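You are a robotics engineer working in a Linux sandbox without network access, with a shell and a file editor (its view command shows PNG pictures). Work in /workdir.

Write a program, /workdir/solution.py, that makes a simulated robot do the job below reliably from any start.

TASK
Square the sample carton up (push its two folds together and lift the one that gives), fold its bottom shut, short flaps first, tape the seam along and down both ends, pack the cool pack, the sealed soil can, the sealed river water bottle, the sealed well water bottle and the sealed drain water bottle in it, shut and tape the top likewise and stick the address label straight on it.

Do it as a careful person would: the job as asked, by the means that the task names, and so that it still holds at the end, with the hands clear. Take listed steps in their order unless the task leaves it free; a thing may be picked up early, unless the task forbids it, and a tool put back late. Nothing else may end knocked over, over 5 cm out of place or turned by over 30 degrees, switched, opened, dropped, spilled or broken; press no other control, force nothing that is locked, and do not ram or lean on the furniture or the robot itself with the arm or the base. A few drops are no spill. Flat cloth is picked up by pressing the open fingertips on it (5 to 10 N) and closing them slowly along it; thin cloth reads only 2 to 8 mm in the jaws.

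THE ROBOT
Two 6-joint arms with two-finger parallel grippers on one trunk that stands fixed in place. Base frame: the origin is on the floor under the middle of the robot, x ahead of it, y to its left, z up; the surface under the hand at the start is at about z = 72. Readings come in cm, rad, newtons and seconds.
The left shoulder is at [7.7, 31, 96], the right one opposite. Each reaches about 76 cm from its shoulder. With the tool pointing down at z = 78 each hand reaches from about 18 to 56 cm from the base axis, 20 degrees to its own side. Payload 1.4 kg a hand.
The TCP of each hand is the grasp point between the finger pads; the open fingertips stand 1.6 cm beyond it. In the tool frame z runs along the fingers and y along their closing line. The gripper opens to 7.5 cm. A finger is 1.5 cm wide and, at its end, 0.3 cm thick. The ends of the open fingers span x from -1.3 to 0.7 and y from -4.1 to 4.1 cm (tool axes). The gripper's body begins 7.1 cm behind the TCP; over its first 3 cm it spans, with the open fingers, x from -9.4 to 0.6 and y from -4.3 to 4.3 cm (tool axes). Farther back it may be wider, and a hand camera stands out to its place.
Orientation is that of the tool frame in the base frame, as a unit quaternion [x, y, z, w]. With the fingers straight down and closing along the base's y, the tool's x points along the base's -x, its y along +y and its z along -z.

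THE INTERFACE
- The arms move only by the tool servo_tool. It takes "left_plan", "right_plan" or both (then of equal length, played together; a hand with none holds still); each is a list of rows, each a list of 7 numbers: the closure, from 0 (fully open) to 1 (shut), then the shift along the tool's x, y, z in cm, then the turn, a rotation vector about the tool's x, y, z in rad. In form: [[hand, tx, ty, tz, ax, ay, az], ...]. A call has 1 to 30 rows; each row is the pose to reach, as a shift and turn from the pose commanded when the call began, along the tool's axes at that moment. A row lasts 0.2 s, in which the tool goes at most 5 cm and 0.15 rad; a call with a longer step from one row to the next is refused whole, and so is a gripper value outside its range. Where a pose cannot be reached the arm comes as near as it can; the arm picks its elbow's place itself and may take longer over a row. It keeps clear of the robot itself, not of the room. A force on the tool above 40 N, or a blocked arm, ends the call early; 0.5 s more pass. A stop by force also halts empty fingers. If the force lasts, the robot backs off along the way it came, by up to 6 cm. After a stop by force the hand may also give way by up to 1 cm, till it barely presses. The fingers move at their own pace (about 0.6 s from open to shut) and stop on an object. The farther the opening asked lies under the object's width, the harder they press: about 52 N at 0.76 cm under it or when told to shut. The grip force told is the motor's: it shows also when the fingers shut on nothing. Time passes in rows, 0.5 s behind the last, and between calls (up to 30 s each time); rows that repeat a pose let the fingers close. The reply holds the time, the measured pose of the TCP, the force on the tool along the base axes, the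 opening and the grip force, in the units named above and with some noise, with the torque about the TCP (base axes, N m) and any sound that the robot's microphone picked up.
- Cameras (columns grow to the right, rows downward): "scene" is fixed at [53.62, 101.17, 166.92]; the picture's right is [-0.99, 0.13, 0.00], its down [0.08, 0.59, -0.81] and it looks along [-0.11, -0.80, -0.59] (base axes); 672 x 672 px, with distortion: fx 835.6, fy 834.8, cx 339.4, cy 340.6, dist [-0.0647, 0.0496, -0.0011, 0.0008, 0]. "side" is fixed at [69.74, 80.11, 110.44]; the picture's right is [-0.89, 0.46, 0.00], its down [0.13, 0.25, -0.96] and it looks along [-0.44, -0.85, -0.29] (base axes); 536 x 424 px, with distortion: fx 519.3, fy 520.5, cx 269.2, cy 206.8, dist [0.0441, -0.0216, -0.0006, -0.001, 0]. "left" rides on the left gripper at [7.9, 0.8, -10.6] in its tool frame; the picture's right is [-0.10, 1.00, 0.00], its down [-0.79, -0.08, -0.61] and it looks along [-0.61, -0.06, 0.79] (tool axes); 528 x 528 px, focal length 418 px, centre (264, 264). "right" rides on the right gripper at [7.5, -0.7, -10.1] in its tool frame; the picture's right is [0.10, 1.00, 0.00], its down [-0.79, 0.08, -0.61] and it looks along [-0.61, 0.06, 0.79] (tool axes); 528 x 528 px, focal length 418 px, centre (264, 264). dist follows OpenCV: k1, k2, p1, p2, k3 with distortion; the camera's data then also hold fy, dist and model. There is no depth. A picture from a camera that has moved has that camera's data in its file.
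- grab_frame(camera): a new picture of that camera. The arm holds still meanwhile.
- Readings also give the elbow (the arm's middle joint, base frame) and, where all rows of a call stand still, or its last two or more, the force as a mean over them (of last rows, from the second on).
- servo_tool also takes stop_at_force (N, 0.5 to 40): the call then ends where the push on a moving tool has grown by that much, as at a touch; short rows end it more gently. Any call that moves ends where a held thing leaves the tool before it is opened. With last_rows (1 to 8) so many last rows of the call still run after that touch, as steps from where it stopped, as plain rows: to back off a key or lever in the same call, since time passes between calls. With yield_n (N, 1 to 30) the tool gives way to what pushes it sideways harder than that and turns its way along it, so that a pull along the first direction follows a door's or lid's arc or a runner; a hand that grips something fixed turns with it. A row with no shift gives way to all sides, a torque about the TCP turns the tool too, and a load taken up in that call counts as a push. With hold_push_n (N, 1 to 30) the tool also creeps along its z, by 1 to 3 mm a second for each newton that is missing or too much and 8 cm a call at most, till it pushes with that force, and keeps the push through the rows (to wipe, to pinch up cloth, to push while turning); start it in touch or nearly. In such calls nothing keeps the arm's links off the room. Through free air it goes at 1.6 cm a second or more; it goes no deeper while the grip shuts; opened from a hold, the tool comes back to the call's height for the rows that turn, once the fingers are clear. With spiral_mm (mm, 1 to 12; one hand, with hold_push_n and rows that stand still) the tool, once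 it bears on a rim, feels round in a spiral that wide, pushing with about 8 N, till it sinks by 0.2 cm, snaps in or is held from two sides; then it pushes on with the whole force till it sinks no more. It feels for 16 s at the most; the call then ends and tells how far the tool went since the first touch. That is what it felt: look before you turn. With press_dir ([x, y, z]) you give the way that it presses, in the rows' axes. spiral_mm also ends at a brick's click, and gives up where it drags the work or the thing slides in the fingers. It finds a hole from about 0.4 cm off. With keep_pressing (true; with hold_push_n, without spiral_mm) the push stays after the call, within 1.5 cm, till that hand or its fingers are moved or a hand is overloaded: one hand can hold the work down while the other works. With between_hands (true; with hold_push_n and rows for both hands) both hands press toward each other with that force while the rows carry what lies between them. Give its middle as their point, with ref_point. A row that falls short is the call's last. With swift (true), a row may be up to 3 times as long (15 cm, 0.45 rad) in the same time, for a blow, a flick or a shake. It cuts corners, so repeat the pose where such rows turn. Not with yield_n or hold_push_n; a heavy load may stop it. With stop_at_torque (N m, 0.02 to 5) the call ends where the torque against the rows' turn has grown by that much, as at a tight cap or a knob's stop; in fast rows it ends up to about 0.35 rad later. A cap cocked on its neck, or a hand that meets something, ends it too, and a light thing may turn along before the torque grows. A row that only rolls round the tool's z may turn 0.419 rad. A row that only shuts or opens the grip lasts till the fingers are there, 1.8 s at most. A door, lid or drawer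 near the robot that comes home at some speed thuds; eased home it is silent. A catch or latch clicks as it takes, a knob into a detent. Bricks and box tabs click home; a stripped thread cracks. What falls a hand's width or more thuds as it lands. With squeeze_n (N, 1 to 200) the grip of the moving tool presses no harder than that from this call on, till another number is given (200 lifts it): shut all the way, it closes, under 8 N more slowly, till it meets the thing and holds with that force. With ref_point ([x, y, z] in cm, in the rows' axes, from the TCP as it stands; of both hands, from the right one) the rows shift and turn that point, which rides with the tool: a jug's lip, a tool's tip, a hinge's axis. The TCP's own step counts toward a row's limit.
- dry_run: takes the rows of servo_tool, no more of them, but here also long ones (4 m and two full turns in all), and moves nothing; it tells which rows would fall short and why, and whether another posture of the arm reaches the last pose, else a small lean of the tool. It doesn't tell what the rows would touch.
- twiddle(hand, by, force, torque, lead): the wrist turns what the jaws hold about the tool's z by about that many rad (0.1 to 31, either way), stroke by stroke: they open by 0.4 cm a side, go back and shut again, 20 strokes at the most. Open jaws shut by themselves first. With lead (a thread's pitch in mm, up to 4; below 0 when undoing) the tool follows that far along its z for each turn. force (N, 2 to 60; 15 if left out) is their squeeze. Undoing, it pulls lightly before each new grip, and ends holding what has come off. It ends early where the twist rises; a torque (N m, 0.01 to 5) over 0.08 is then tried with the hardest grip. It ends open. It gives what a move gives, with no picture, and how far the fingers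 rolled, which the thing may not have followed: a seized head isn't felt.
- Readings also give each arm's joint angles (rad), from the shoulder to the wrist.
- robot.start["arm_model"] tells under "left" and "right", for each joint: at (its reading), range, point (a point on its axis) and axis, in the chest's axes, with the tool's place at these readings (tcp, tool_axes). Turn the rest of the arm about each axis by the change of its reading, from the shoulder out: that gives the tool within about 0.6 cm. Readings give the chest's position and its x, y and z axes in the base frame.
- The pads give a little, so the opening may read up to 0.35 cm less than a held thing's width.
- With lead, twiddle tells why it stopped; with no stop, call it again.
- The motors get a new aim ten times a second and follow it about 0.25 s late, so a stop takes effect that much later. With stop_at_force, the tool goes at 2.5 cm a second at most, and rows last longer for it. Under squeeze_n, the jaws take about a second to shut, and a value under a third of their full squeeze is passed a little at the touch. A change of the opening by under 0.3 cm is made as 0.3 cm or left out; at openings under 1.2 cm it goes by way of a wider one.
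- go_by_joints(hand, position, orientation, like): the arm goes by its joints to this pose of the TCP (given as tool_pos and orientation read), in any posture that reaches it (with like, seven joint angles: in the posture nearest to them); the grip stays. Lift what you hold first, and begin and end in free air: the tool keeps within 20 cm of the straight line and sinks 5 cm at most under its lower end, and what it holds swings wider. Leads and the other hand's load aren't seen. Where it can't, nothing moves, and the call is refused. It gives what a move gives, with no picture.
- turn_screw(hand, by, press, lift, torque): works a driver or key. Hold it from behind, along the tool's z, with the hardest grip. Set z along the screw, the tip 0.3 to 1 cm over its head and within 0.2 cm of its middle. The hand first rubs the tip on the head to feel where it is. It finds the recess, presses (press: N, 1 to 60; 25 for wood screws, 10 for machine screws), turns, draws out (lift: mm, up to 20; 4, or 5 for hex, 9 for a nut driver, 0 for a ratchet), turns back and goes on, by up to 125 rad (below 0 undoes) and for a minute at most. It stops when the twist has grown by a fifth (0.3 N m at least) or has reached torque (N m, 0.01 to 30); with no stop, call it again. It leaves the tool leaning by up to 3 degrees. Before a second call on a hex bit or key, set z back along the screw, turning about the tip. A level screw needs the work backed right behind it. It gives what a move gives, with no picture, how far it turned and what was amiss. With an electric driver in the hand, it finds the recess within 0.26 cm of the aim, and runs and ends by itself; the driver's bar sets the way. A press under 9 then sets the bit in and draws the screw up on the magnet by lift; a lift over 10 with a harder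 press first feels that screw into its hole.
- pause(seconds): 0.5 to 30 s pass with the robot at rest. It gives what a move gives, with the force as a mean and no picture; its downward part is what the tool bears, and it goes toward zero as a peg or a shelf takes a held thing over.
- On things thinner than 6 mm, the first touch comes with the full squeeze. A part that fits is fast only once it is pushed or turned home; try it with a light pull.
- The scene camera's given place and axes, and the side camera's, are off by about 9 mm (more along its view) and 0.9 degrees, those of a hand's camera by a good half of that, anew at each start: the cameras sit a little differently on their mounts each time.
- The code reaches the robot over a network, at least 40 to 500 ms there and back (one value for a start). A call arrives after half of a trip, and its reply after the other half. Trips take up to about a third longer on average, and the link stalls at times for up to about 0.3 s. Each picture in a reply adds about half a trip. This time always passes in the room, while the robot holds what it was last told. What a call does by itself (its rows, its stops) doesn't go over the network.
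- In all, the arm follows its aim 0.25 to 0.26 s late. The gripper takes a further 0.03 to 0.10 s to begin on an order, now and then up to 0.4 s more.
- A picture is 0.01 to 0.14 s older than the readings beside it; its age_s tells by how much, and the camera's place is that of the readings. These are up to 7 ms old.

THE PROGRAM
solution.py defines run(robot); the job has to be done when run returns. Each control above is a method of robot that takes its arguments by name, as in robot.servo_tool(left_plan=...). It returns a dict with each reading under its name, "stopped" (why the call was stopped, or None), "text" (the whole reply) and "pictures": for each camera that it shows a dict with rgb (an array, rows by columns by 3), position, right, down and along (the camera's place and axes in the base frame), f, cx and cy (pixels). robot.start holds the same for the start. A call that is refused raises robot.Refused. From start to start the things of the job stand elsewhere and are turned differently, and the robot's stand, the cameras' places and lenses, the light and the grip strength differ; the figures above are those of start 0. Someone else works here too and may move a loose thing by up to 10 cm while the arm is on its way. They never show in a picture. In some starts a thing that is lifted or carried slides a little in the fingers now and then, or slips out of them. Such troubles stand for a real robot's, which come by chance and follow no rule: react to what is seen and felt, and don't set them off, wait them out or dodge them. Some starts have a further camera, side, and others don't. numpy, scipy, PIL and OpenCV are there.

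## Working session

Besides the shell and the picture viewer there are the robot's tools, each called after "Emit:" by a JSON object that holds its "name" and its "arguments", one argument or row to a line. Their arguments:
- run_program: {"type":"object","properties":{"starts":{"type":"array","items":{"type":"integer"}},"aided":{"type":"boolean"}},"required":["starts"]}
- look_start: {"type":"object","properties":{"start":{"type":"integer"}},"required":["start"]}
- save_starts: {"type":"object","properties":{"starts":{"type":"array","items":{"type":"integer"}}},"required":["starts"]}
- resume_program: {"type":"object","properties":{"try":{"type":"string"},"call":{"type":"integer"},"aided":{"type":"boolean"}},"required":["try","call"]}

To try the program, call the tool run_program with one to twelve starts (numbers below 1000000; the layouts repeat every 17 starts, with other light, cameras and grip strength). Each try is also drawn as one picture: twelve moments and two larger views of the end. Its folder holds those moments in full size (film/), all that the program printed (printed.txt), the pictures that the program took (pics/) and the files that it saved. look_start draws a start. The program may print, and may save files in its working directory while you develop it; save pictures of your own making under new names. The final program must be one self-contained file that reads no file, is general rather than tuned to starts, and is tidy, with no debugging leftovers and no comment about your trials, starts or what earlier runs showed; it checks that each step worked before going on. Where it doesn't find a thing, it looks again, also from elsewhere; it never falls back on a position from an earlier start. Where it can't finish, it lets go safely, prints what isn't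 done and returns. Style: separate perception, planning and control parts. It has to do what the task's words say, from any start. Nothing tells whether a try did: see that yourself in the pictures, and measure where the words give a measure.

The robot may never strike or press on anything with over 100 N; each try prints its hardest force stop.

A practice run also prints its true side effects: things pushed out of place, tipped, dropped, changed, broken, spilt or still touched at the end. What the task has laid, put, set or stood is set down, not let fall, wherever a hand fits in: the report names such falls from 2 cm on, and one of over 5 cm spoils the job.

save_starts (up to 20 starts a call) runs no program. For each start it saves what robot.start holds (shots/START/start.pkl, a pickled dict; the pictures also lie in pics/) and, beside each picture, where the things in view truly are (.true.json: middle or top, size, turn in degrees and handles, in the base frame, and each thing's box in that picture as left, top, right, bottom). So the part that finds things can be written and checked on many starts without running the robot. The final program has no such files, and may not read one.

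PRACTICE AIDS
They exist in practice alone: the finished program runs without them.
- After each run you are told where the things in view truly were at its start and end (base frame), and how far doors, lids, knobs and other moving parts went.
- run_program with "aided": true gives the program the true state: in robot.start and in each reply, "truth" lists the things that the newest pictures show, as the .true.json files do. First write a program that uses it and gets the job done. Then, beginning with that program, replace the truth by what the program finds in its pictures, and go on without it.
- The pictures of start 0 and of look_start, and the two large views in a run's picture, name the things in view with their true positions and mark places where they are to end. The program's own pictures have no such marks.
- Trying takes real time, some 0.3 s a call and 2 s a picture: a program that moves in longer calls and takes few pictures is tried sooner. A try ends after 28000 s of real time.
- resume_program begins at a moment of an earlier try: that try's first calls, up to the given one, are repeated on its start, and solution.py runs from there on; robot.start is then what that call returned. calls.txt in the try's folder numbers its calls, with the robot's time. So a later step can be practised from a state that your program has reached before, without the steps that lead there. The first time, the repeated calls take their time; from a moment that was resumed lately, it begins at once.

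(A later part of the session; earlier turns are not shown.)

Emit:
{"name": "run_program", "arguments": {
  "starts": [102,104,107,110,115,114,117,111,103,109,112,106],
  "aided": true
}}

```text
start 102: the program ran to its end; ended at 318 s after 138 calls; force stops 0; side effects: none; picture: runs/143_start102/film.png
truly, at the start (base frame, cm): sample carton middle [33.1, -17.5, 72.2], turned -135.0 degrees; cool pack middle [42.3, 8.6, 73.2], turned 6.0 degrees; sample carton inside top [29.9, -14.4, 80.3], turned -135.0 degrees; sealed soil can middle [56.1, 17.0, 73.6], turned 168.0 degrees; sealed river water bottle middle [47.8, 19.6, 75.8], turned -160.0 degrees; sealed well water bottle middle [51.8, 4.6, 75.8], turned -162.0 degrees; sealed drain water bottle middle [63.6, 8.0, 75.8], turned 31.0 degrees; address label middle [61.7, -6.6, 79.5], turned -135.0 degrees; sample carton left wall middle [35.6, -15.1, 72.8], turned to 2.0 degrees (shut 90.0, open 0.0); sample carton left bottom flap middle [29.4, -8.9, 72.8], turned to 0.0 degrees (shut 90.0, open 0.0); sample carton front bottom flap middle [26.6, -11.1, 72.2], turned to 0.0 degrees (shut 90.0, open 0.0); sample carton back wall middle [21.8, -28.8, 73.1], turned to 178.0 degrees (shut 90.0, open 0.0); sample carton left top flap middle [41.8, -21.2, 72.8], turned to 0.0 degrees (shut 90.0, open 0.0); sample carton back bottom flap middle [15.3, -22.4, 73.1], turned to 0.0 degrees (shut 90.0, open 0.0); sample carton front top flap middle [39.5, -24.0, 72.2], turned to 0.0 degrees (shut 90.0, open 0.0); sample carton back top flap middle [28.2, -35.3, 73.1], turned to 0.0 degrees (shut 90.0, open 0.0)
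truly, at the end (base frame, cm): sample carton middle [33.1, -17.5, 72.2], turned -135.0 degrees; cool pack middle [42.3, 8.6, 73.2], turned 6.0 degrees; sample carton inside top [29.9, -14.4, 80.3], turned -135.0 degrees; sealed soil can middle [56.1, 17.0, 73.6], turned 168.0 degrees; sealed river water bottle middle [47.8, 19.6, 75.8], turned -160.0 degrees; sealed well water bottle middle [51.8, 4.6, 75.8], turned -162.0 degrees; sealed drain water bottle middle [63.6, 8.0, 75.8], turned 31.0 degrees; address label middle [61.7, -6.6, 79.5], turned -135.0 degrees; carton leaflet middle [31.6, -64.1, 85.3], turned -135.0 degrees; sample carton back top flap middle [28.2, -35.3, 73.1], turned to 0.0 degrees (shut 90.0, open 0.0)
truly, parts that move: sample carton left wall turns from 90 (shut) to 0 (open) degrees: 2 at the start, 2 to 2 on the way, 2 at the end; sample carton left bottom flap turns from 90 (shut) to 0 (open) degrees: 0 at the start, 0 to 0 on the way, 0 at the end; sample carton front bottom flap turns from 90 (shut) to 0 (open) degrees: 0 at the start, 0 to 0 on the way, 0 at the end; sample carton back wall turns from 90 (shut) to 0 (open) degrees: 178 at the start, 178 to 178 on the way, 178 at the end; sample carton left top flap turns from 90 (shut) to 0 (open) degrees: 0 at the start, 0 to 0 on the way, 0 at the end; sample carton back bottom flap turns from 90 (shut) to 0 (open) degrees: 0 at the start, 0 to 0 on the way, 0 at the end; sample carton front top flap turns from 90 (shut) to 0 (open) degrees: 0 at the start, 0 to 0 on the way, 0 at the end; sample carton back top flap turns from 90 (shut) to 0 (open) degrees: 0 at the start, 0 to 0 on the way, 0 at the end

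start 104: the program ran to its end; ended at 1913 s after 770 calls; force stops 0; side effects: none; picture: runs/143_start104/film.png
truly, at the start (base frame, cm): sample carton middle [33.2, -16.5, 72.2], turned -104.0 degrees; cool pack middle [47.6, 2.4, 73.2], turned 16.0 degrees; sample carton inside top [28.9, -15.4, 80.3], turned -104.0 degrees; sealed soil can middle [67.9, 14.2, 73.6], turned -102.0 degrees; sealed river water bottle middle [54.5, -6.1, 75.8], turned -73.0 degrees; sealed well water bottle middle [54.8, 12.8, 75.8], turned 154.0 degrees; sealed drain water bottle middle [60.1, -13.7, 75.8], turned -106.0 degrees; address label middle [67.8, -4.5, 79.5], turned -141.0 degrees; sample carton left wall middle [34.1, -13.1, 72.8], turned to 2.0 degrees (shut 90.0, open 0.0); sample carton front top flap middle [42.1, -18.7, 72.2], turned to 0.0 degrees (shut 90.0, open 0.0); sample carton left top flap middle [42.6, -15.2, 72.8], turned to 0.0 degrees (shut 90.0, open 0.0); sample carton back wall middle [29.3, -32.0, 73.1], turned to 178.0 degrees (shut 90.0, open 0.0); sample carton left bottom flap middle [25.6, -10.9, 72.8], turned to 0.0 degrees (shut 90.0, open 0.0); sample carton front bottom flap middle [24.4, -14.2, 72.2], turned to 0.0 degrees (shut 90.0, open 0.0); sample carton back top flap middle [38.1, -34.2, 73.1], turned to 0.0 degrees (shut 90.0, open 0.0); sample carton back bottom flap middle [20.4, -29.7, 73.1], turned to 0.0 degrees (shut 90.0, open 0.0)
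truly, at the end (base frame, cm): sample carton middle [49.8, -13.5, 77.2], turned -59.0 degrees; cool pack middle [44.3, -18.2, 73.9], turned -57.0 degrees; sample carton inside top [42.8, -17.7, 72.8], turned -59.0 degrees; sealed soil can middle [43.9, -18.7, 76.7], turned -1.0 degrees; sealed river water bottle middle [38.2, -10.5, 76.5], turned 112.0 degrees; sealed well water bottle middle [46.9, -26.3, 76.5], turned -169.0 degrees; sealed drain water bottle middle [37.9, -20.9, 76.1], turned 98.0 degrees; address label middle [45.9, -15.8, 82.5], turned -149.0 degrees; carton leaflet middle [37.9, -64.7, 85.3], turned -135.0 degrees; sample carton right top flap middle [46.7, -24.3, 81.9], turned to 89.9 degrees (shut 90.0, open 0.0); sample carton back top flap middle [39.3, -19.8, 82.3], turned to 89.7 degrees (shut 90.0, open 0.0); red tape gun middle [11.1, -51.1, 74.9], turned -31.0 degrees; sample carton right wall middle [48.8, -27.8, 77.2], turned to 89.8 degrees (shut 90.0, open 0.0)
truly, parts that move: sample carton left wall turns from 90 (shut) to 0 (open) degrees: 2 at the start, 2 to 114.7 on the way, 89.8 at the end; sample carton front top flap turns from 90 (shut) to 0 (open) degrees: 0 at the start, -19.4 to 90.2 on the way, 90.2 at the end; sample carton left top flap turns from 90 (shut) to 0 (open) degrees: 0 at the start, -0.2 to 107.2 on the way, 89.9 at the end; sample carton back wall turns from 90 (shut) to 0 (open) degrees: 178 at the start, 65.3 to 178 on the way, 90.2 at the end; sample carton left bottom flap turns from 90 (shut) to 0 (open) degrees: 0 at the start, 0 to 139.2 on the way, 89.7 at the end; sample carton front bottom flap turns from 90 (shut) to 0 (open) degrees: 0 at the start, -3.9 to 90.3 on the way, 90 at the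 end; sample carton back top flap turns from 90 (shut) to 0 (open) degrees: 0 at the start, -2.1 to 90.3 on the way, 89.7 at the end; sample carton back bottom flap turns from 90 (shut) to 0 (open) degrees: 0 at the start, -3.8 to 90.3 on the way, 90 at the end

start 107: the program ran to its end; ended at 1877 s after 821 calls; force stops 0; side effects: none; picture: runs/143_start107/film.png
truly, at the start (base frame, cm): sample carton middle [28.4, -18.5, 72.2], turned -131.0 degrees; cool pack middle [40.5, 4.5, 73.2], turned 42.0 degrees; sample carton inside top [25.0, -15.6, 80.3], turned -131.0 degrees; sealed soil can middle [43.3, 16.9, 73.6], turned -41.0 degrees; sealed river water bottle middle [43.6, -6.6, 75.8], turned -33.0 degrees; sealed well water bottle middle [51.0, 10.0, 75.8], turned 111.0 degrees; sealed drain water bottle middle [49.2, 23.2, 75.8], turned 48.0 degrees; address label middle [61.1, -0.7, 79.5], turned -171.0 degrees; sample carton left wall middle [30.7, -15.9, 72.8], turned to 2.0 degrees (shut 90.0, open 0.0); sample carton left bottom flap middle [24.1, -10.1, 72.8], turned to 0.0 degrees (shut 90.0, open 0.0); sample carton left top flap middle [37.3, -21.6, 72.8], turned to 0.0 degrees (shut 90.0, open 0.0); sample carton front bottom flap middle [21.5, -12.5, 72.2], turned to 0.0 degrees (shut 90.0, open 0.0); sample carton front top flap middle [35.2, -24.5, 72.2], turned to 0.0 degrees (shut 90.0, open 0.0); sample carton back wall middle [17.9, -30.6, 73.1], turned to 178.0 degrees (shut 90.0, open 0.0); sample carton back bottom flap middle [11.0, -24.6, 73.1], turned to 0.0 degrees (shut 90.0, open 0.0); sample carton back top flap middle [24.7, -36.6, 73.1], turned to 0.0 degrees (shut 90.0, open 0.0)
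truly, at the end (base frame, cm): sample carton middle [47.7, -10.3, 77.2], turned -63.0 degrees; cool pack middle [40.8, -13.2, 73.9], turned -62.0 degrees; sealed soil can middle [40.5, -13.5, 76.7], turned 15.0 degrees; sealed river water bottle middle [36.3, -5.4, 76.5], turned 145.0 degrees; sealed well water bottle middle [44.2, -22.5, 76.5], turned -96.0 degrees; sealed drain water bottle middle [35.0, -16.7, 76.1], turned -93.0 degrees; address label middle [43.4, -11.7, 82.5], turned -152.0 degrees; carton leaflet middle [28.9, -60.5, 85.3], turned -134.0 degrees; sample carton right top flap middle [43.8, -20.8, 81.9], turned to 90.0 degrees (shut 90.0, open 0.0)
truly, parts that move: sample carton left wall turns from 90 (shut) to 0 (open) degrees: 2 at the start, 2 to 124.3 on the way, 89.7 at the end; sample carton left bottom flap turns from 90 (shut) to 0 (open) degrees: 0 at the start, -0.2 to 136.4 on the way, 89.7 at the end; sample carton left top flap turns from 90 (shut) to 0 (open) degrees: 0 at the start, 0 to 107.6 on the way, 90 at the end; sample carton front bottom flap turns from 90 (shut) to 0 (open) degrees: 0 at the start, -4.1 to 90.3 on the way, 90 at the end; sample carton front top flap turns from 90 (shut) to 0 (open) degrees: 0 at the start, -34.2 to 90.3 on the way, 90.3 at the end; sample carton back wall turns from 90 (shut) to 0 (open) degrees: 178 at the start, 55.7 to 178 on the way, 90.3 at the end; sample carton back bottom flap turns from 90 (shut) to 0 (open) degrees: 0 at the start, -1.5 to 90.3 on the way, 90 at the end; sample carton back top flap turns from 90 (shut) to 0 (open) degrees: 0 at the start, -2.8 to 90.3 on the way, 89.8 at the end

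start 110: the program ran to its end; ended at 1749 s after 758 calls; force stops 0; side effects: none; picture: runs/143_start110/film.png
truly, at the start (base frame, cm): sample carton middle [33.1, -17.5, 72.2], turned -135.0 degrees; cool pack middle [44.6, -4.0, 73.2], turned -26.0 degrees; sample carton inside top [29.9, -14.4, 80.3], turned -135.0 degrees; sealed soil can middle [56.5, 21.6, 73.6], turned -83.0 degrees; sealed river water bottle middle [69.4, 1.2, 75.8], turned -135.0 degrees; sealed well water bottle middle [52.5, -15.4, 75.8], turned 141.0 degrees; sealed drain water bottle middle [66.1, 10.2, 75.8], turned -12.0 degrees; address label middle [61.7, -6.6, 79.5], turned -135.0 degrees; sample carton left bottom flap middle [29.4, -8.9, 72.8], turned to 0.0 degrees (shut 90.0, open 0.0); sample carton left wall middle [35.6, -15.1, 72.8], turned to 2.0 degrees (shut 90.0, open 0.0); sample carton front bottom flap middle [26.6, -11.1, 72.2], turned to 0.0 degrees (shut 90.0, open 0.0); sample carton left top flap middle [41.8, -21.2, 72.8], turned to 0.0 degrees (shut 90.0, open 0.0); sample carton front top flap middle [39.5, -24.0, 72.2], turned to 0.0 degrees (shut 90.0, open 0.0); sample carton back wall middle [21.8, -28.8, 73.1], turned to 178.0 degrees (shut 90.0, open 0.0); sample carton back bottom flap middle [15.3, -22.4, 73.1], turned to 0.0 degrees (shut 90.0, open 0.0); sample carton back top flap middle [28.2, -35.3, 73.1], turned to 0.0 degrees (shut 90.0, open 0.0)
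truly, at the end (base frame, cm): sample carton middle [50.1, -11.6, 77.2], turned -60.0 degrees; cool pack middle [44.1, -15.7, 73.9], turned -59.0 degrees; sample carton inside top [43.0, -15.7, 72.8], turned -60.0 degrees; sealed soil can middle [43.5, -15.9, 76.7], turned 178.0 degrees; sealed river water bottle middle [38.2, -7.6, 76.5], turned 48.0 degrees; sealed well water bottle middle [47.8, -23.9, 76.5], turned 106.0 degrees; sealed drain water bottle middle [38.4, -18.5, 76.1], turned 175.0 degrees; address label middle [45.6, -13.8, 82.5], turned -150.0 degrees; carton leaflet middle [31.6, -64.1, 85.3], turned -135.0 degrees; sample carton right top flap middle [46.8, -22.3, 81.9], turned to 89.9 degrees (shut 90.0, open 0.0)
truly, parts that move: sample carton left bottom flap turns from 90 (shut) to 0 (open) degrees: 0 at the start, -0.1 to 137.9 on the way, 89.7 at the end; sample carton left wall turns from 90 (shut) to 0 (open) degrees: 2 at the start, 2 to 124.3 on the way, 89.8 at the end; sample carton front bottom flap turns from 90 (shut) to 0 (open) degrees: 0 at the start, -4.2 to 90.3 on the way, 90 at the end; sample carton left top flap turns from 90 (shut) to 0 (open) degrees: 0 at the start, -0.3 to 105.9 on the way, 89.9 at the end; sample carton front top flap turns from 90 (shut) to 0 (open) degrees: 0 at the start, -18.5 to 90.3 on the way, 90.2 at the end; sample carton back wall turns from 90 (shut) to 0 (open) degrees: 178 at the start, 55.7 to 178 on the way, 90.2 at the end; sample carton back bottom flap turns from 90 (shut) to 0 (open) degrees: 0 at the start, -1.4 to 90.3 on the way, 90 at the end; sample carton back top flap turns from 90 (shut) to 0 (open) degrees: 0 at the start, -1.6 to 90.3 on the way, 89.8 at the end

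start 115: the program ran to its end; ended at 1942 s after 830 calls; force stops 0; side effects: none; picture: runs/143_start115/film.png
truly, at the start (base frame, cm): sample carton middle [31.7, -10.8, 72.2], turned -141.0 degrees; cool pack middle [55.3, 1.4, 73.2], turned 131.0 degrees; sample carton inside top [28.9, -7.3, 80.3], turned -141.0 degrees; sealed soil can middle [67.9, 5.7, 73.6], turned -47.0 degrees; sealed river water bottle middle [56.0, 13.1, 75.8], turned 147.0 degrees; sealed well water bottle middle [43.2, 4.4, 75.8], turned 36.0 degrees; sealed drain water bottle middle [62.4, 9.9, 75.8], turned -55.0 degrees; address label middle [62.9, -14.1, 79.5], turned -115.0 degrees; sample carton left top flap middle [39.9, -15.4, 72.8], turned to 0.0 degrees (shut 90.0, open 0.0); sample carton front top flap middle [37.4, -17.9, 72.2], turned to 0.0 degrees (shut 90.0, open 0.0); sample carton left wall middle [34.5, -8.6, 72.8], turned to 2.0 degrees (shut 90.0, open 0.0); sample carton back top flap middle [25.0, -27.9, 73.1], turned to 0.0 degrees (shut 90.0, open 0.0); sample carton back wall middle [19.2, -20.8, 73.1], turned to 178.0 degrees (shut 90.0, open 0.0); sample carton left bottom flap middle [29.0, -1.8, 72.8], turned to 0.0 degrees (shut 90.0, open 0.0); sample carton front bottom flap middle [26.0, -3.7, 72.2], turned to 0.0 degrees (shut 90.0, open 0.0); sample carton back bottom flap middle [13.5, -13.7, 73.1], turned to 0.0 degrees (shut 90.0, open 0.0)
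truly, at the end (base frame, cm): sample carton middle [47.7, -14.0, 77.2], turned -61.0 degrees; cool pack middle [40.9, -18.7, 73.9], turned -61.0 degrees; sample carton inside top [40.5, -17.9, 72.8], turned -61.0 degrees; sealed soil can middle [40.6, -18.3, 76.7], turned 16.0 degrees; sealed well water bottle middle [44.7, -26.3, 76.5], turned -22.0 degrees; address label middle [42.8, -15.5, 82.5], turned -150.0 degrees; carton leaflet middle [36.5, -59.3, 85.3], turned -137.0 degrees; sample carton right top flap middle [44.2, -24.7, 81.9], turned to 90.0 degrees (shut 90.0, open 0.0); sample carton back top flap middle [36.9, -20.0, 82.3], turned to 89.8 degrees (shut 90.0, open 0.0); sample carton right wall middle [46.1, -28.2, 77.2], turned to 89.8 degrees (shut 90.0, open 0.0); red tape gun middle [7.7, -46.8, 74.9], turned -33.0 degrees
truly, parts that move: sample carton left top flap turns from 90 (shut) to 0 (open) degrees: 0 at the start, -1.3 to 108.4 on the way, 89.9 at the end; sample carton front top flap turns from 90 (shut) to 0 (open) degrees: 0 at the start, -28.5 to 90.3 on the way, 90.2 at the end; sample carton left wall turns from 90 (shut) to 0 (open) degrees: 2 at the start, 2 to 120.4 on the way, 89.8 at the end; sample carton back top flap turns from 90 (shut) to 0 (open) degrees: 0 at the start, -1.7 to 90.3 on the way, 89.8 at the end; sample carton back wall turns from 90 (shut) to 0 (open) degrees: 178 at the start, 59.6 to 178 on the way, 90.2 at the end; sample carton left bottom flap turns from 90 (shut) to 0 (open) degrees: 0 at the start, 0 to 133.7 on the way, 89.7 at the end; sample carton front bottom flap turns from 90 (shut) to 0 (open) degrees: 0 at the start, -4.7 to 90.3 on the way, 90 at the end; sample carton back bottom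 flap turns from 90 (shut) to 0 (open) degrees: 0 at the start, -6.2 to 90.3 on the way, 90 at the end

start 114: the program ran to its end; ended at 1839 s after 763 calls; force stops 0; side effects: pk river on the floor; picture: runs/143_start114/film.png
truly, at the start (base frame, cm): sample carton middle [40.5, -7.4, 72.2], turned -156.0 degrees; cool pack middle [53.7, 4.9, 73.2], turned -45.0 degrees; sample carton inside top [38.7, -3.3, 80.3], turned -156.0 degrees; sealed soil can middle [57.4, 33.5, 73.6], turned 19.0 degrees; sealed river water bottle middle [62.1, 23.0, 75.8], turned -84.0 degrees; sealed well water bottle middle [43.4, 17.2, 75.8], turned 102.0 degrees; sealed drain water bottle middle [66.7, 16.1, 75.8], turned -12.0 degrees; address label middle [69.5, 0.9, 79.5], turned -128.0 degrees; sample carton back wall middle [25.9, -13.9, 73.1], turned to 178.0 degrees (shut 90.0, open 0.0); sample carton back top flap middle [29.5, -22.2, 73.1], turned to 0.0 degrees (shut 90.0, open 0.0); sample carton back bottom flap middle [22.2, -5.5, 73.1], turned to 0.0 degrees (shut 90.0, open 0.0); sample carton left wall middle [43.7, -6.0, 72.8], turned to 2.0 degrees (shut 90.0, open 0.0); sample carton front top flap middle [44.2, -15.8, 72.2], turned to 0.0 degrees (shut 90.0, open 0.0); sample carton right bottom flap middle [19.1, -7.3, 72.5], turned to -0.0 degrees (shut 90.0, open 0.0); sample carton front bottom flap middle [36.8, 0.9, 72.2], turned to 0.0 degrees (shut 90.0, open 0.0); sample carton left top flap middle [47.2, -14.0, 72.8], turned to 0.0 degrees (shut 90.0, open 0.0)
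truly, at the end (base frame, cm): sample carton middle [47.4, -0.9, 77.2], turned -50.0 degrees; cool pack middle [41.3, -5.3, 73.9], turned 131.0 degrees; sample carton inside top [41.2, -6.2, 72.8], turned -50.0 degrees; sealed soil can middle [41.1, -6.3, 76.7], turned 50.0 degrees; sealed river water bottle middle [71.9, 40.5, 1.9], turned -65.0 degrees; sealed well water bottle middle [64.3, 32.0, 75.8], turned 101.0 degrees; sealed drain water bottle middle [66.7, 16.1, 75.8], turned -12.0 degrees; address label middle [69.5, 0.9, 79.5], turned -128.0 degrees; carton leaflet middle [39.2, -49.5, 85.3], turned -135.0 degrees; sample carton right top flap middle [48.9, -15.3, 86.0], turned to -0.1 degrees (shut 90.0, open 0.0)
truly, parts that move: sample carton back wall turns from 90 (shut) to 0 (open) degrees: 178 at the start, 61.1 to 178 on the way, 91.5 at the end; sample carton back top flap turns from 90 (shut) to 0 (open) degrees: 0 at the start, 0 to 1.5 on the way, 0.9 at the end; sample carton back bottom flap turns from 90 (shut) to 0 (open) degrees: 0 at the start, -5.7 to 90.3 on the way, 90 at the end; sample carton left wall turns from 90 (shut) to 0 (open) degrees: 2 at the start, 2 to 118.9 on the way, 88.5 at the end; sample carton front top flap turns from 90 (shut) to 0 (open) degrees: 0 at the start, -1.2 to 1.8 on the way, -1.2 at the end; sample carton right bottom flap turns from 90 (shut) to 0 (open) degrees: -0 at the start, -2.2 to 117.7 on the way, 89.8 at the end; sample carton front bottom flap turns from 90 (shut) to 0 (open) degrees: 0 at the start, -17.2 to 90.3 on the way, 90.1 at the end; sample carton left top flap turns from 90 (shut) to 0 (open) degrees: 0 at the start, 0 to 0 on the way, 0 at the end

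start 117: the program ran to its end; ended at 1840 s after 776 calls; force stops 0; side effects: none; picture: runs/143_start117/film.png
truly, at the start (base frame, cm): sample carton middle [38.5, -16.1, 72.2], turned -67.0 degrees; cool pack middle [34.3, 7.4, 73.2], turned 65.0 degrees; sample carton inside top [34.4, -17.8, 80.3], turned -67.0 degrees; sealed soil can middle [42.1, 24.2, 73.6], turned -70.0 degrees; sealed river water bottle middle [46.1, 14.8, 75.8], turned -150.0 degrees; sealed well water bottle middle [63.7, -3.8, 75.8], turned 99.0 degrees; sealed drain water bottle middle [34.1, 22.6, 75.8], turned 4.0 degrees; address label middle [58.9, 14.7, 79.5], turned -91.0 degrees; sample carton left bottom flap middle [29.1, -16.3, 72.8], turned to 0.0 degrees (shut 90.0, open 0.0); sample carton left wall middle [37.1, -12.8, 72.8], turned to 2.0 degrees (shut 90.0, open 0.0); sample carton front bottom flap middle [30.1, -19.7, 72.2], turned to 0.0 degrees (shut 90.0, open 0.0); sample carton left top flap middle [45.2, -9.4, 72.8], turned to 0.0 degrees (shut 90.0, open 0.0); sample carton front top flap middle [46.9, -12.4, 72.2], turned to 0.0 degrees (shut 90.0, open 0.0); sample carton back bottom flap middle [36.5, -34.4, 73.1], turned to 0.0 degrees (shut 90.0, open 0.0); sample carton back wall middle [44.9, -30.7, 73.1], turned to 178.0 degrees (shut 90.0, open 0.0); sample carton back top flap middle [53.3, -27.1, 73.1], turned to 0.0 degrees (shut 90.0, open 0.0)
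truly, at the end (base frame, cm): sample carton middle [51.4, -13.3, 77.2], turned -57.0 degrees; cool pack middle [45.0, -18.3, 73.9], turned -55.0 degrees; sample carton inside top [44.5, -17.8, 72.8], turned -57.0 degrees; sealed soil can middle [44.7, -17.8, 76.7], turned -5.0 degrees; sealed river water bottle middle [38.8, -11.2, 76.5], turned 50.0 degrees; sealed well water bottle middle [48.8, -26.3, 76.5], turned 14.0 degrees; sealed drain water bottle middle [40.8, -20.4, 76.1], turned 46.0 degrees; address label middle [46.5, -15.6, 82.5], turned -149.0 degrees; red tape gun middle [47.9, -58.2, 74.9], turned 24.0 degrees; sample carton right top flap middle [48.7, -24.2, 81.9], turned to 89.9 degrees (shut 90.0, open 0.0); sample carton back top flap middle [41.1, -20.0, 82.3], turned to 89.8 degrees (shut 90.0, open 0.0); sample carton right wall middle [50.9, -27.6, 77.2], turned to 89.8 degrees (shut 90.0, open 0.0)
truly, parts that move: sample carton left bottom flap turns from 90 (shut) to 0 (open) degrees: 0 at the start, 0 to 124.1 on the way, 89.7 at the end; sample carton left wall turns from 90 (shut) to 0 (open) degrees: 2 at the start, 2 to 111.6 on the way, 89.8 at the end; sample carton front bottom flap turns from 90 (shut) to 0 (open) degrees: 0 at the start, -5.9 to 90.3 on the way, 90 at the end; sample carton left top flap turns from 90 (shut) to 0 (open) degrees: 0 at the start, -0.4 to 106.8 on the way, 89.9 at the end; sample carton front top flap turns from 90 (shut) to 0 (open) degrees: 0 at the start, -27.7 to 90.2 on the way, 90.2 at the end; sample carton back bottom flap turns from 90 (shut) to 0 (open) degrees: 0 at the start, -3.4 to 90.3 on the way, 90 at the end; sample carton back wall turns from 90 (shut) to 0 (open) degrees: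 178 at the start, 68.4 to 178 on the way, 90.2 at the end; sample carton back top flap turns from 90 (shut) to 0 (open) degrees: 0 at the start, -0.3 to 90.3 on the way, 89.8 at the end

start 111: the program ran to its end; ended at 1757 s after 726 calls; force stops 0; side effects: none; picture: runs/143_start111/film.png
truly, at the start (base frame, cm): sample carton middle [44.1, 6.8, 72.2], turned -81.0 degrees; cool pack middle [52.5, 51.9, 73.2], turned -161.0 degrees; sample carton inside top [39.7, 6.1, 80.3], turned -81.0 degrees; sealed soil can middle [40.6, 45.8, 73.6], turned -148.0 degrees; sealed river water bottle middle [35.0, 25.3, 75.8], turned 110.0 degrees; sealed well water bottle middle [45.4, 22.9, 75.8], turned 15.0 degrees; sealed drain water bottle middle [31.4, 45.3, 75.8], turned -11.0 degrees; address label middle [58.7, 37.9, 79.5], turned -81.0 degrees; sample carton front bottom flap middle [35.1, 5.3, 72.2], turned to 0.0 degrees (shut 90.0, open 0.0); sample carton left bottom flap middle [34.9, 8.8, 72.8], turned to 0.0 degrees (shut 90.0, open 0.0); sample carton back bottom flap middle [37.7, -10.5, 73.1], turned to 0.0 degrees (shut 90.0, open 0.0); sample carton left wall middle [43.5, 10.2, 72.8], turned to 2.0 degrees (shut 90.0, open 0.0); sample carton right bottom flap middle [38.6, -13.9, 72.5], turned to -0.0 degrees (shut 90.0, open 0.0); sample carton back wall middle [46.7, -9.0, 73.1], turned to 178.0 degrees (shut 90.0, open 0.0); sample carton right wall middle [47.2, -12.5, 72.5], turned to 2.0 degrees (shut 90.0, open 0.0); sample carton left top flap middle [52.2, 11.6, 72.8], turned to 0.0 degrees (shut 90.0, open 0.0)
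truly, at the end (base frame, cm): sample carton middle [52.6, -9.4, 77.2], turned -57.0 degrees; cool pack middle [46.8, -13.4, 73.9], turned -56.0 degrees; sample carton inside top [45.7, -13.9, 72.8], turned -57.0 degrees; sealed soil can middle [46.6, -13.5, 76.7], turned -124.0 degrees; sealed river water bottle middle [41.2, -5.8, 76.5], turned 91.0 degrees; sealed well water bottle middle [51.1, -20.9, 76.5], turned -24.0 degrees; sealed drain water bottle middle [41.3, -16.3, 76.1], turned -158.0 degrees; address label middle [49.1, -12.5, 82.5], turned -146.0 degrees; collection vial middle [37.8, -68.5, 77.3], turned -90.0 degrees; red tape gun middle [49.4, -34.7, 74.9], turned 16.0 degrees; sample carton right top flap middle [49.9, -20.3, 81.9], turned to 89.9 degrees (shut 90.0, open 0.0)
truly, parts that move: sample carton front bottom flap turns from 90 (shut) to 0 (open) degrees: 0 at the start, -3.7 to 90.3 on the way, 90 at the end; sample carton left bottom flap turns from 90 (shut) to 0 (open) degrees: 0 at the start, 0 to 135.9 on the way, 89.7 at the end; sample carton back bottom flap turns from 90 (shut) to 0 (open) degrees: 0 at the start, -5 to 90.3 on the way, 90 at the end; sample carton left wall turns from 90 (shut) to 0 (open) degrees: 2 at the start, 2 to 119 on the way, 89.8 at the end; sample carton right bottom flap turns from 90 (shut) to 0 (open) degrees: -0 at the start, -0.8 to 114.7 on the way, 89.7 at the end; sample carton back wall turns from 90 (shut) to 0 (open) degrees: 178 at the start, 61 to 178 on the way, 90.2 at the end; sample carton right wall turns from 90 (shut) to 0 (open) degrees: 2 at the start, 2 to 119 on the way, 89.8 at the end; sample carton left top flap turns from 90 (shut) to 0 (open) degrees: 0 at the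 start, 0 to 108.3 on the way, 89.9 at the end

start 103: the program ran to its end; ended at 1847 s after 807 calls; force stops 0; side effects: none; picture: runs/143_start103/film.png
truly, at the start (base frame, cm): sample carton middle [25.0, -15.9, 72.2], turned -125.0 degrees; cool pack middle [39.7, 9.2, 73.2], turned 52.0 degrees; sample carton inside top [21.4, -13.4, 80.3], turned -125.0 degrees; sealed soil can middle [53.3, 19.9, 73.6], turned -119.0 degrees; sealed river water bottle middle [32.0, 12.6, 75.8], turned 25.0 degrees; sealed well water bottle middle [35.2, -3.2, 75.8], turned 62.0 degrees; sealed drain water bottle middle [46.5, -6.7, 75.8], turned 28.0 degrees; address label middle [50.0, 6.5, 79.5], turned -146.0 degrees; sample carton left wall middle [27.0, -13.0, 72.8], turned to 2.0 degrees (shut 90.0, open 0.0); sample carton left top flap middle [34.2, -18.0, 72.8], turned to 0.0 degrees (shut 90.0, open 0.0); sample carton front top flap middle [32.6, -21.1, 72.2], turned to 0.0 degrees (shut 90.0, open 0.0); label feeder middle [51.5, 4.3, 75.7], turned -146.0 degrees; sample carton left bottom flap middle [19.8, -8.1, 72.8], turned to 0.0 degrees (shut 90.0, open 0.0); sample carton front bottom flap middle [17.5, -10.7, 72.2], turned to 0.0 degrees (shut 90.0, open 0.0); sample carton back wall middle [15.9, -29.1, 73.1], turned to 178.0 degrees (shut 90.0, open 0.0); sample carton back top flap middle [23.5, -34.3, 73.1], turned to 0.0 degrees (shut 90.0, open 0.0)
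truly, at the end (base frame, cm): sample carton middle [47.8, -8.9, 77.2], turned -57.0 degrees; cool pack middle [41.2, -12.8, 73.9], turned 125.0 degrees; sample carton inside top [40.9, -13.3, 72.8], turned -57.0 degrees; sealed soil can middle [41.0, -13.4, 76.7], turned -13.0 degrees; sealed river water bottle middle [35.4, -6.5, 76.5], turned -169.0 degrees; sealed well water bottle middle [45.6, -21.5, 76.5], turned -174.0 degrees; sealed drain water bottle middle [36.9, -16.4, 76.1], turned 161.0 degrees; address label middle [43.7, -11.1, 82.5], turned -145.0 degrees; carton leaflet middle [28.6, -58.8, 85.3], turned -135.0 degrees; sample carton right top flap middle [45.1, -19.8, 81.9], turned to 89.9 degrees (shut 90.0, open 0.0)
truly, parts that move: sample carton left wall turns from 90 (shut) to 0 (open) degrees: 2 at the start, 2 to 92.2 on the way, 89.7 at the end; sample carton left top flap turns from 90 (shut) to 0 (open) degrees: 0 at the start, 0 to 106.8 on the way, 89.9 at the end; sample carton front top flap turns from 90 (shut) to 0 (open) degrees: 0 at the start, -29.6 to 90.3 on the way, 90.2 at the end; sample carton left bottom flap turns from 90 (shut) to 0 (open) degrees: 0 at the start, 0 to 111.4 on the way, 89.7 at the end; sample carton front bottom flap turns from 90 (shut) to 0 (open) degrees: 0 at the start, -6.2 to 90.3 on the way, 90 at the end; sample carton back wall turns from 90 (shut) to 0 (open) degrees: 178 at the start, 87.8 to 178 on the way, 90.3 at the end; sample carton back top flap turns from 90 (shut) to 0 (open) degrees: 0 at the start, -2.1 to 90.3 on the way, 89.8 at the end; sample carton back bottom flap turns from 90 (shut) to 0 (open) degrees: 0 at the start, -2.1 to 90.3 on the way, 90 at the end

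start 109: the program ran to its end; ended at 1980 s after 844 calls; force stops 0; side effects: none; picture: runs/143_start109/film.png
truly, at the start (base frame, cm): sample carton middle [36.3, 14.1, 72.2], turned -70.0 degrees; cool pack middle [31.0, 35.9, 73.2], turned -28.0 degrees; sample carton inside top [32.1, 12.6, 80.3], turned -70.0 degrees; sealed soil can middle [43.6, 46.7, 73.6], turned -84.0 degrees; sealed river water bottle middle [56.0, 19.3, 75.8], turned 133.0 degrees; sealed well water bottle middle [48.2, 33.5, 75.8], turned 167.0 degrees; sealed drain water bottle middle [55.4, 54.7, 75.8], turned 44.0 degrees; address label middle [58.8, 42.0, 79.5], turned -82.0 degrees; sample carton back bottom flap middle [33.1, -4.0, 73.1], turned to 0.0 degrees (shut 90.0, open 0.0); sample carton front bottom flap middle [27.7, 11.0, 72.2], turned to 0.0 degrees (shut 90.0, open 0.0); sample carton left bottom flap middle [26.9, 14.5, 72.8], turned to 0.0 degrees (shut 90.0, open 0.0); sample carton right bottom flap middle [34.6, -7.2, 72.5], turned to -0.0 degrees (shut 90.0, open 0.0); sample carton back wall middle [41.7, -1.0, 73.1], turned to 178.0 degrees (shut 90.0, open 0.0); sample carton left wall middle [35.2, 17.4, 72.8], turned to 2.0 degrees (shut 90.0, open 0.0); sample carton right wall middle [42.9, -4.3, 72.5], turned to 2.0 degrees (shut 90.0, open 0.0); sample carton back top flap middle [50.3, 2.1, 73.1], turned to 0.0 degrees (shut 90.0, open 0.0)
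truly, at the end (base frame, cm): sample carton middle [44.6, -6.7, 77.2], turned -54.0 degrees; cool pack middle [37.3, -11.4, 73.9], turned 128.0 degrees; sample carton inside top [37.9, -11.5, 72.8], turned -54.0 degrees; sealed soil can middle [37.4, -12.5, 76.7], turned 121.0 degrees; sealed river water bottle middle [32.0, -4.8, 76.5], turned -121.0 degrees; sealed well water bottle middle [41.9, -20.3, 76.5], turned 130.0 degrees; sealed drain water bottle middle [33.6, -15.1, 76.1], turned -14.0 degrees; address label middle [58.8, 42.0, 79.5], turned -82.0 degrees; collection vial middle [32.8, -63.5, 77.3], turned -90.0 degrees; collection vial middle [32.8, -67.5, 77.3], turned -90.0 degrees; collection vial middle [32.8, -71.5, 77.3], turned -90.0 degrees; collection vial middle [32.8, -75.5, 77.3], turned -90.0 degrees; vial carrier middle [46.8, -71.5, 75.3], turned -87.0 degrees
truly, parts that move: sample carton back bottom flap turns from 90 (shut) to 0 (open) degrees: 0 at the start, -5.8 to 90.3 on the way, 90 at the end; sample carton front bottom flap turns from 90 (shut) to 0 (open) degrees: 0 at the start, -4.8 to 90.3 on the way, 90 at the end; sample carton left bottom flap turns from 90 (shut) to 0 (open) degrees: 0 at the start, 0 to 137.4 on the way, 89.7 at the end; sample carton right bottom flap turns from 90 (shut) to 0 (open) degrees: -0 at the start, -0.8 to 110.9 on the way, 89.7 at the end; sample carton back wall turns from 90 (shut) to 0 (open) degrees: 178 at the start, 63.8 to 178 on the way, 90.1 at the end; sample carton left wall turns from 90 (shut) to 0 (open) degrees: 2 at the start, 2 to 116.2 on the way, 89.9 at the end; sample carton right wall turns from 90 (shut) to 0 (open) degrees: 2 at the start, 2 to 116.2 on the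 way, 89.9 at the end; sample carton back top flap turns from 90 (shut) to 0 (open) degrees: 0 at the start, 0 to 90.3 on the way, 90.2 at the end

start 112: the program ran to its end; ended at 370 s after 152 calls; force stops 0; side effects: none; picture: runs/143_start112/film.png
truly, at the start (base frame, cm): sample carton middle [32.7, 1.3, 72.2], turned -129.0 degrees; cool pack middle [57.2, 12.3, 73.2], turned 104.0 degrees; sample carton inside top [29.3, 4.1, 80.3], turned -129.0 degrees; sealed soil can middle [56.0, 30.0, 73.6], turned 163.0 degrees; sealed river water bottle middle [67.8, 25.4, 75.8], turned -154.0 degrees; sealed well water bottle middle [50.9, 24.3, 75.8], turned 56.0 degrees; sealed drain water bottle middle [76.7, 12.3, 75.8], turned 37.0 degrees; address label middle [65.0, -4.2, 79.5], turned -162.0 degrees; sample carton back wall middle [22.7, -11.1, 73.1], turned to 178.0 degrees (shut 90.0, open 0.0); sample carton back bottom flap middle [15.6, -5.4, 73.1], turned to 0.0 degrees (shut 90.0, open 0.0); sample carton left wall middle [34.9, 4.1, 72.8], turned to 2.0 degrees (shut 90.0, open 0.0); sample carton front bottom flap middle [25.6, 7.1, 72.2], turned to 0.0 degrees (shut 90.0, open 0.0); sample carton back top flap middle [29.8, -16.8, 73.1], turned to 0.0 degrees (shut 90.0, open 0.0); sample carton left bottom flap middle [28.1, 9.6, 72.8], turned to 0.0 degrees (shut 90.0, open 0.0); sample carton front top flap middle [39.9, -4.4, 72.2], turned to 0.0 degrees (shut 90.0, open 0.0); sample carton left top flap middle [41.8, -1.4, 72.8], turned to 0.0 degrees (shut 90.0, open 0.0)
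truly, at the end (base frame, cm): sample carton middle [32.7, 1.3, 72.2], turned -129.0 degrees; cool pack middle [57.2, 12.3, 73.2], turned 104.0 degrees; sample carton inside top [29.3, 4.1, 80.3], turned -129.0 degrees; sealed soil can middle [56.0, 30.0, 73.6], turned 163.0 degrees; sealed river water bottle middle [67.8, 25.4, 75.8], turned -154.0 degrees; sealed well water bottle middle [50.9, 24.3, 75.8], turned 56.0 degrees; sealed drain water bottle middle [76.7, 12.3, 75.8], turned 37.0 degrees; address label middle [65.0, -4.2, 79.5], turned -162.0 degrees; carton leaflet middle [36.3, -51.6, 85.3], turned -135.0 degrees; red tape gun middle [14.2, -34.4, 74.9], turned -47.0 degrees
truly, parts that move: sample carton back wall turns from 90 (shut) to 0 (open) degrees: 178 at the start, 178 to 178 on the way, 178 at the end; sample carton back bottom flap turns from 90 (shut) to 0 (open) degrees: 0 at the start, 0 to 0 on the way, 0 at the end; sample carton left wall turns from 90 (shut) to 0 (open) degrees: 2 at the start, 2 to 2 on the way, 2 at the end; sample carton front bottom flap turns from 90 (shut) to 0 (open) degrees: 0 at the start, 0 to 0 on the way, 0 at the end; sample carton back top flap turns from 90 (shut) to 0 (open) degrees: 0 at the start, 0 to 0 on the way, 0 at the end; sample carton left bottom flap turns from 90 (shut) to 0 (open) degrees: 0 at the start, 0 to 0 on the way, 0 at the end; sample carton front top flap turns from 90 (shut) to 0 (open) degrees: 0 at the start, 0 to 0 on the way, 0 at the end; sample carton left top flap turns from 90 (shut) to 0 (open) degrees: 0 at the start, 0 to 0 on the way, 0 at the end

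start 106: the program ran to its end; ended at 2017 s after 764 calls; force stops 0; side effects: none; picture: runs/143_start106/film.png
truly, at the start (base frame, cm): sample carton middle [32.4, -5.6, 72.2], turned -122.0 degrees; cool pack middle [50.1, 14.2, 73.2], turned -134.0 degrees; sample carton inside top [28.6, -3.3, 80.3], turned -122.0 degrees; sealed soil can middle [57.4, -2.0, 73.6], turned 33.0 degrees; sealed river water bottle middle [61.7, -16.3, 75.8], turned -38.0 degrees; sealed well water bottle middle [52.5, 6.5, 75.8], turned -76.0 degrees; sealed drain water bottle middle [45.9, 20.4, 75.8], turned -93.0 degrees; address label middle [69.2, -2.7, 79.5], turned -128.0 degrees; sample carton back wall middle [23.9, -19.2, 73.1], turned to 178.0 degrees (shut 90.0, open 0.0); sample carton back bottom flap middle [16.1, -14.3, 73.1], turned to 0.0 degrees (shut 90.0, open 0.0); sample carton front bottom flap middle [24.6, -0.8, 72.2], turned to 0.0 degrees (shut 90.0, open 0.0); sample carton left wall middle [34.2, -2.7, 72.8], turned to 2.0 degrees (shut 90.0, open 0.0); sample carton left bottom flap middle [26.8, 2.0, 72.8], turned to 0.0 degrees (shut 90.0, open 0.0); sample carton back top flap middle [31.6, -24.0, 73.1], turned to 0.0 degrees (shut 90.0, open 0.0); sample carton front top flap middle [40.1, -10.5, 72.2], turned to 0.0 degrees (shut 90.0, open 0.0); sample carton left top flap middle [41.6, -7.3, 72.8], turned to 0.0 degrees (shut 90.0, open 0.0)
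truly, at the end (base frame, cm): sample carton middle [50.0, -12.7, 77.2], turned -61.0 degrees; cool pack middle [43.5, -16.6, 73.9], turned -59.0 degrees; sample carton inside top [42.9, -16.7, 72.8], turned -61.0 degrees; sealed soil can middle [43.2, -16.5, 76.7], turned 74.0 degrees; sealed river water bottle middle [38.4, -8.5, 76.5], turned 85.0 degrees; sealed well water bottle middle [47.5, -24.8, 76.5], turned 24.0 degrees; sealed drain water bottle middle [38.2, -19.3, 76.1], turned -65.0 degrees; address label middle [45.0, -14.5, 82.5], turned -150.0 degrees; carton leaflet middle [31.1, -64.2, 85.3], turned -134.0 degrees; sample carton right top flap middle [46.7, -23.4, 81.9], turned to 89.9 degrees (shut 90.0, open 0.0); sample carton back top flap middle [39.4, -18.8, 82.3], turned to 89.7 degrees (shut 90.0, open 0.0); sample carton right wall middle [48.7, -26.9, 77.2], turned to 89.7 degrees (shut 90.0, open 0.0)
truly, parts that move: sample carton back wall turns from 90 (shut) to 0 (open) degrees: 178 at the start, 86.2 to 178 on the way, 90.3 at the end; sample carton back bottom flap turns from 90 (shut) to 0 (open) degrees: 0 at the start, -5.9 to 90.3 on the way, 90 at the end; sample carton front bottom flap turns from 90 (shut) to 0 (open) degrees: 0 at the start, -7.2 to 90.3 on the way, 90 at the end; sample carton left wall turns from 90 (shut) to 0 (open) degrees: 2 at the start, 2 to 93.8 on the way, 89.7 at the end; sample carton left bottom flap turns from 90 (shut) to 0 (open) degrees: 0 at the start, 0 to 117.6 on the way, 89.7 at the end; sample carton back top flap turns from 90 (shut) to 0 (open) degrees: 0 at the start, -1.4 to 90.3 on the way, 89.7 at the end; sample carton front top flap turns from 90 (shut) to 0 (open) degrees: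 0 at the start, -10.7 to 90.3 on the way, 90.2 at the end; sample carton left top flap turns from 90 (shut) to 0 (open) degrees: 0 at the start, -1 to 108.6 on the way, 89.9 at the end
```

```bash
cd /workdir; for d in runs/143*; do echo "-- $d"; grep -h "Setback\|Trying\|ABORT\|Error\|MOVED\|Not done\|labelled\|FAILED" $d/log.txt | cut -c1-140; done
```

```text
-- runs/143_start102
Setback while trying to make room: no room to work in
Setback while trying to make room: no room to work in
Setback while trying to make room: no room to work in
Setback while trying to make room: no room to work in
== checkpoint 129 1 make room FAILED cpu=31 t=305
Not done: make room; square the carton up; stand it up; fold the short bottom flaps; fold the long bottom flaps; tape the bottom; turn the b
-- runs/143_start103
The carton is packed, taped and labelled.
-- runs/143_start104
Setback while trying to turn the box over: the carton is not where it was
The carton is packed, taped and labelled.
-- runs/143_start106
The carton is packed, taped and labelled.
-- runs/143_start107
Trying again: stopped in row 7 (left hand): the held thing left the tool; the commanded pose is now the measured one
Setback while trying to fold the long top flaps: a long flap is not in the fingers
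The carton is packed, taped and labelled.
-- runs/143_start109
Setback while trying to tape the top: a long flap does not shut
Setback while trying to tape the top: the arm cannot go there
Setback while trying to tape the top: the arm cannot go there
Setback while trying to tape the top: the arm cannot go there
== checkpoint 794 11 tape the top FAILED cpu=10 t=1878
Not done: tape the top; take the label; stick the label on; put the tape gun back
-- runs/143_start110
Setback while trying to turn the box over: the carton is not where it was
Setback while trying to turn the box over: the carton is not where it was
Trying again: the cool pack is not in the fingers
The carton is packed, taped and labelled.
-- runs/143_start111
Setback while trying to turn the box over: the carton is not between the hands
The carton is packed, taped and labelled.
-- runs/143_start112
Setback while trying to make room: the arm cannot go there
Setback while trying to make room: the arm cannot go there
Setback while trying to make room: the arm cannot go there
Setback while trying to make room: the arm cannot go there
== checkpoint 122 1 make room FAILED cpu=22 t=305
Not done: make room; square the carton up; stand it up; fold the short bottom flaps; fold the long bottom flaps; tape the bottom; turn the b
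-- runs/143_start114
Setback while trying to tape the bottom: the tape gun is not where it was
Trying again: the river water bottle is not in the fingers
Setback while trying to pack the samples: the river water bottle is not to be seen
Trying again: the river water bottle is not where it was
Setback while trying to pack the samples: the river water bottle is not to be seen
MOVED river water bottle [ -18.5    5.8 -135.5] True
Trying again: the river water bottle is not where it was
Setback while trying to pack the samples: the river water bottle is not to be seen
Trying again: the river water bottle is not where it was
Setback while trying to pack the samples: the river water bottle is not to be seen
== checkpoint 710 8 pack the samples FAILED cpu=26 t=1722
Not done: pack the samples; fold the short top flaps; fold the long top flaps; tape the top; take the label; stick the label on; put the tap
-- runs/143_start115
Setback while trying to fold the short bottom flaps: the carton is not to be seen as expected
Setback while trying to tape the bottom: a long flap has slipped from under the fingers
Trying again: stopped in row 6 (right hand): the held thing left the tool; the commanded pose is now the measured one
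The carton is packed, taped and labelled.
-- runs/143_start117
Setback while trying to square the carton up: the carton has closed again
Trying again: the well water bottle is not where it was
The carton is packed, taped and labelled.
```

```bash
cd /workdir; sed -n '/checkpoint 4[0-9] 1/,$p' runs/143_start102/log.txt | head -28 | cut -c1-180;  grep -B2 "checkpoint .* 1 find" runs/143_start102/log.txt | cut -c1-250; echo; sed -n '/checkpoint 4[0-9] 1/,$p' runs/143_start112/log.txt | head -36 | cut -c1-200
```

```text
== checkpoint 46 1 find everything on the table  cpu=15 t=115
#48 look_at:2536 R 13,-53,91 e-0.1,0.1,-0.1 a0 g7.5 
   find tape gun [  3.7 -50.5 324.9] err [-1.   0.3 -0.1] [0.96, 0.47]
#50 grasp_gun:3165 R 12,-62,81 e-0.1,0.2,-0.1 a0 g4.6 
#53 descend:809 R 13,-62,75 e0.1,0.1,-0.0 a0 g4.6 
#54 descend:811 R 13,-62,74 e0.0,0.2,-0.0 a0 g4.6 
#55 grasp_gun:3169 R 13,-62,74 e-0.0,0.2,-0.0 a0 g2.4 
#56 shift_gun:3183 R 13,-61,74 e-0.1,0.3,-0.1 a1 g2.4 
#57 release_gun:3176 R 13,-61,74 e-0.1,0.2,-0.1 a1 g4.6 
#58 release_gun:3177 R 13,-61,81 e0.0,0.2,-0.1 a0 g4.6 
#60 look_at:2536 R 4,-50,96 e-0.1,0.3,-0.1 a0 g7.5 
   find tape gun [  2.3 -50.8 337.4] err [-0.3  0.1  0.4] [0.91, 0.51]
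#62 grasp_gun:3165 R 13,-60,80 e-0.1,0.1,-0.1 a0 g4.6 
#65 descend:809 R 13,-60,75 e-0.1,0.2,-0.0 a0 g4.6 
#66 descend:811 R 13,-60,74 e-0.1,0.2,-0.1 a0 g4.6 
#67 grasp_gun:3169 R 13,-60,74 e-0.2,0.2,-0.1 a1 g2.4 
#68 shift_gun:3183 R 13,-62,74 e-0.2,0.2,-0.0 a1 g2.4 
#69 release_gun:3176 R 13,-62,74 e-0.1,0.2,-0.0 a1 g4.6 
#70 release_gun:3177 R 13,-62,81 e-0.1,0.2,-0.2 a0 g4.6 
#72 look_at:2536 R 9,-51,95 e-0.1,0.1,-0.1 a0 g7.5 
   find tape gun [  1.5 -52.3 339. ] err [-0.5  0.   0. ] [0.93, 0.4]
Setback while trying to make room: no room to work in
#75 let_go:3585 L 37,51,111 e-0.1,0.1,0.2 a0 g7.5 | R 9,-51,95 e-0.1,0.1,-0.1 a0 g7.5 
#76 withdraw:2497 R 9,-51,95 e-0.1,0.1,-0.1 a0 g7.5 
#77 withdraw:2497 L 37,51,111 e-0.1,0.1,0.2 a0 g7.5 
#78 park:2480 R 37,-51,111 e0.1,0.2,-0.2 a1 g7.5 
#80 look_at:2536 R 22,-17,98 e-0.1,0.0,-0.0 a0 g7.5 
   box  [  32.1  -17.3 -135.5    1.9   -0.     0.2   -1.     1. ] err [-1.   0.2 -0.5 -0.1 -0.   0.2 -1.   1. ] 0.96
#45 park:2480 R 37,-51,111 e0.0,0.0,-0.0 a0 g7.5 
   off leafl[-7.8 43.1  0.5]
== checkpoint 46 1 find everything on the table  cpu=15 t=115

== checkpoint 43 1 find everything on the table  cpu=14 t=116
#45 look_at:2536 R 21,-38,89 e0.2,0.0,-0.1 a0 g7.5 
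   find tape gun [ 11.8 -36.3 319.4] err [ 0.1  0.3 -5.6] [0.61, 0.59]
#47 grasp_gun:3165 R 20,-46,82 e0.1,0.4,0.1 a4 g4.6 
#48 grasp_gun:3165 R 19,-48,81 e0.0,-0.0,0.1 a0 g4.6 
#51 descend:809 R 20,-48,76 e0.1,-0.0,-0.1 a0 g4.6 
#52 descend:811 R 20,-48,75 e0.1,0.1,0.1 a0 g4.6 
#53 grasp_gun:3169 R 20,-48,75 e0.2,-0.0,0.1 a0 g2.4 
#54 shift_gun:3183 R 8,-53,75 e0.1,-0.2,0.4 a1 g2.3 
#55 shift_gun:3183 R 3,-51,75 e0.1,-0.4,0.4 a1 g2.3 
#56 shift_gun:3184 R 3,-51,75 e0.1,-0.4,0.4 a1 g2.3 
#57 release_gun:3176 R 3,-51,75 e0.0,0.5,-0.3 a1 g4.6 
#58 release_gun:3177 R 3,-51,82 e-0.1,0.3,-0.2 a1 g4.6 
#60 look_at:2536 R 9,-48,92 e0.1,0.0,-0.1 a0 g7.5 
   find tape gun [ 16.5 -46.6 217.2] err [-0.2 -0.1  1.2] [0.76, 0.62]
#63 grasp_gun:3165 R 19,-42,79 e-0.1,-1.2,1.0 a8 g4.4 STOP the arm cannot go there
Setback while trying to make room: the arm cannot go there
#65 let_go:3585 L 36,51,111 e-0.3,0.2,0.2 a1 g7.5 | R 19,-42,79 e0.3,-0.7,0.9 a5 g4.4 
#66 withdraw:2497 R 19,-42,79 e0.2,-0.7,0.8 a5 g6.0 
#67 withdraw:2505 R 20,-42,84 e0.2,-0.9,0.9 a5 g6.0 
#68 withdraw:2505 R 20,-42,90 e0.1,-0.8,0.7 a6 g6.0 
#69 withdraw:2497 L 36,51,111 e-0.2,0.2,0.3 a1 g7.5 
#70 park:2480 R 37,-51,111 e-1.5,-2.8,1.1 a6 g6.0 
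#71 anchor right [ 0.3 -0.3 -0.1] None 
#73 look_at:2536 L 15,5,101 e-0.3,0.0,0.0 a0 g7.5 
   box  [  32.3    1.9 -127.8    2.9    0.     0.4   -2.3   -0.8] err [-0.4  0.6  1.2  0.9  0.   0.4 -2.3 -0.8] 0.89
#76 look_at:2536 L 17,-1,102 e0.1,-0.0,-0.2 a0 g7.5 
   find carton [  32.1    1.6 -128.2] err [-0.6  0.3  0.8] [1.13, 0.87]
#79 look_at:2536 R 9,-46,93 e-0.5,-0.1,0.0 a0 g7.5 
   find tape gun [ 16.5 -46.7 217.5] err [-0.2 -0.2  1.5] [0.77, 0.57]
#81 park:2480 L 37,51,111 e-0.2,0.1,-0.2 a1 g7.5 
#83 grasp_gun:3165 R 20,-42,79 e0.3,-2.3,2.5 a9 g4.4 STOP the arm cannot go there
Setback while trying to make room: the arm cannot go there
#85 let_go:3585 L 37,51,111 e-0.2,0.2,-0.1 a1 g7.5 | R 20,-44,82 e-0.4,-0.3,-0.0 a1 g4.4 
#86 withdraw:2497 R 20,-44,82 e-0.3,-0.4,0.1 a1 g6.0 
#87 withdraw:2505 R 20,-44,86 e0.1,-0.6,0.9 a2 g6.0 
```

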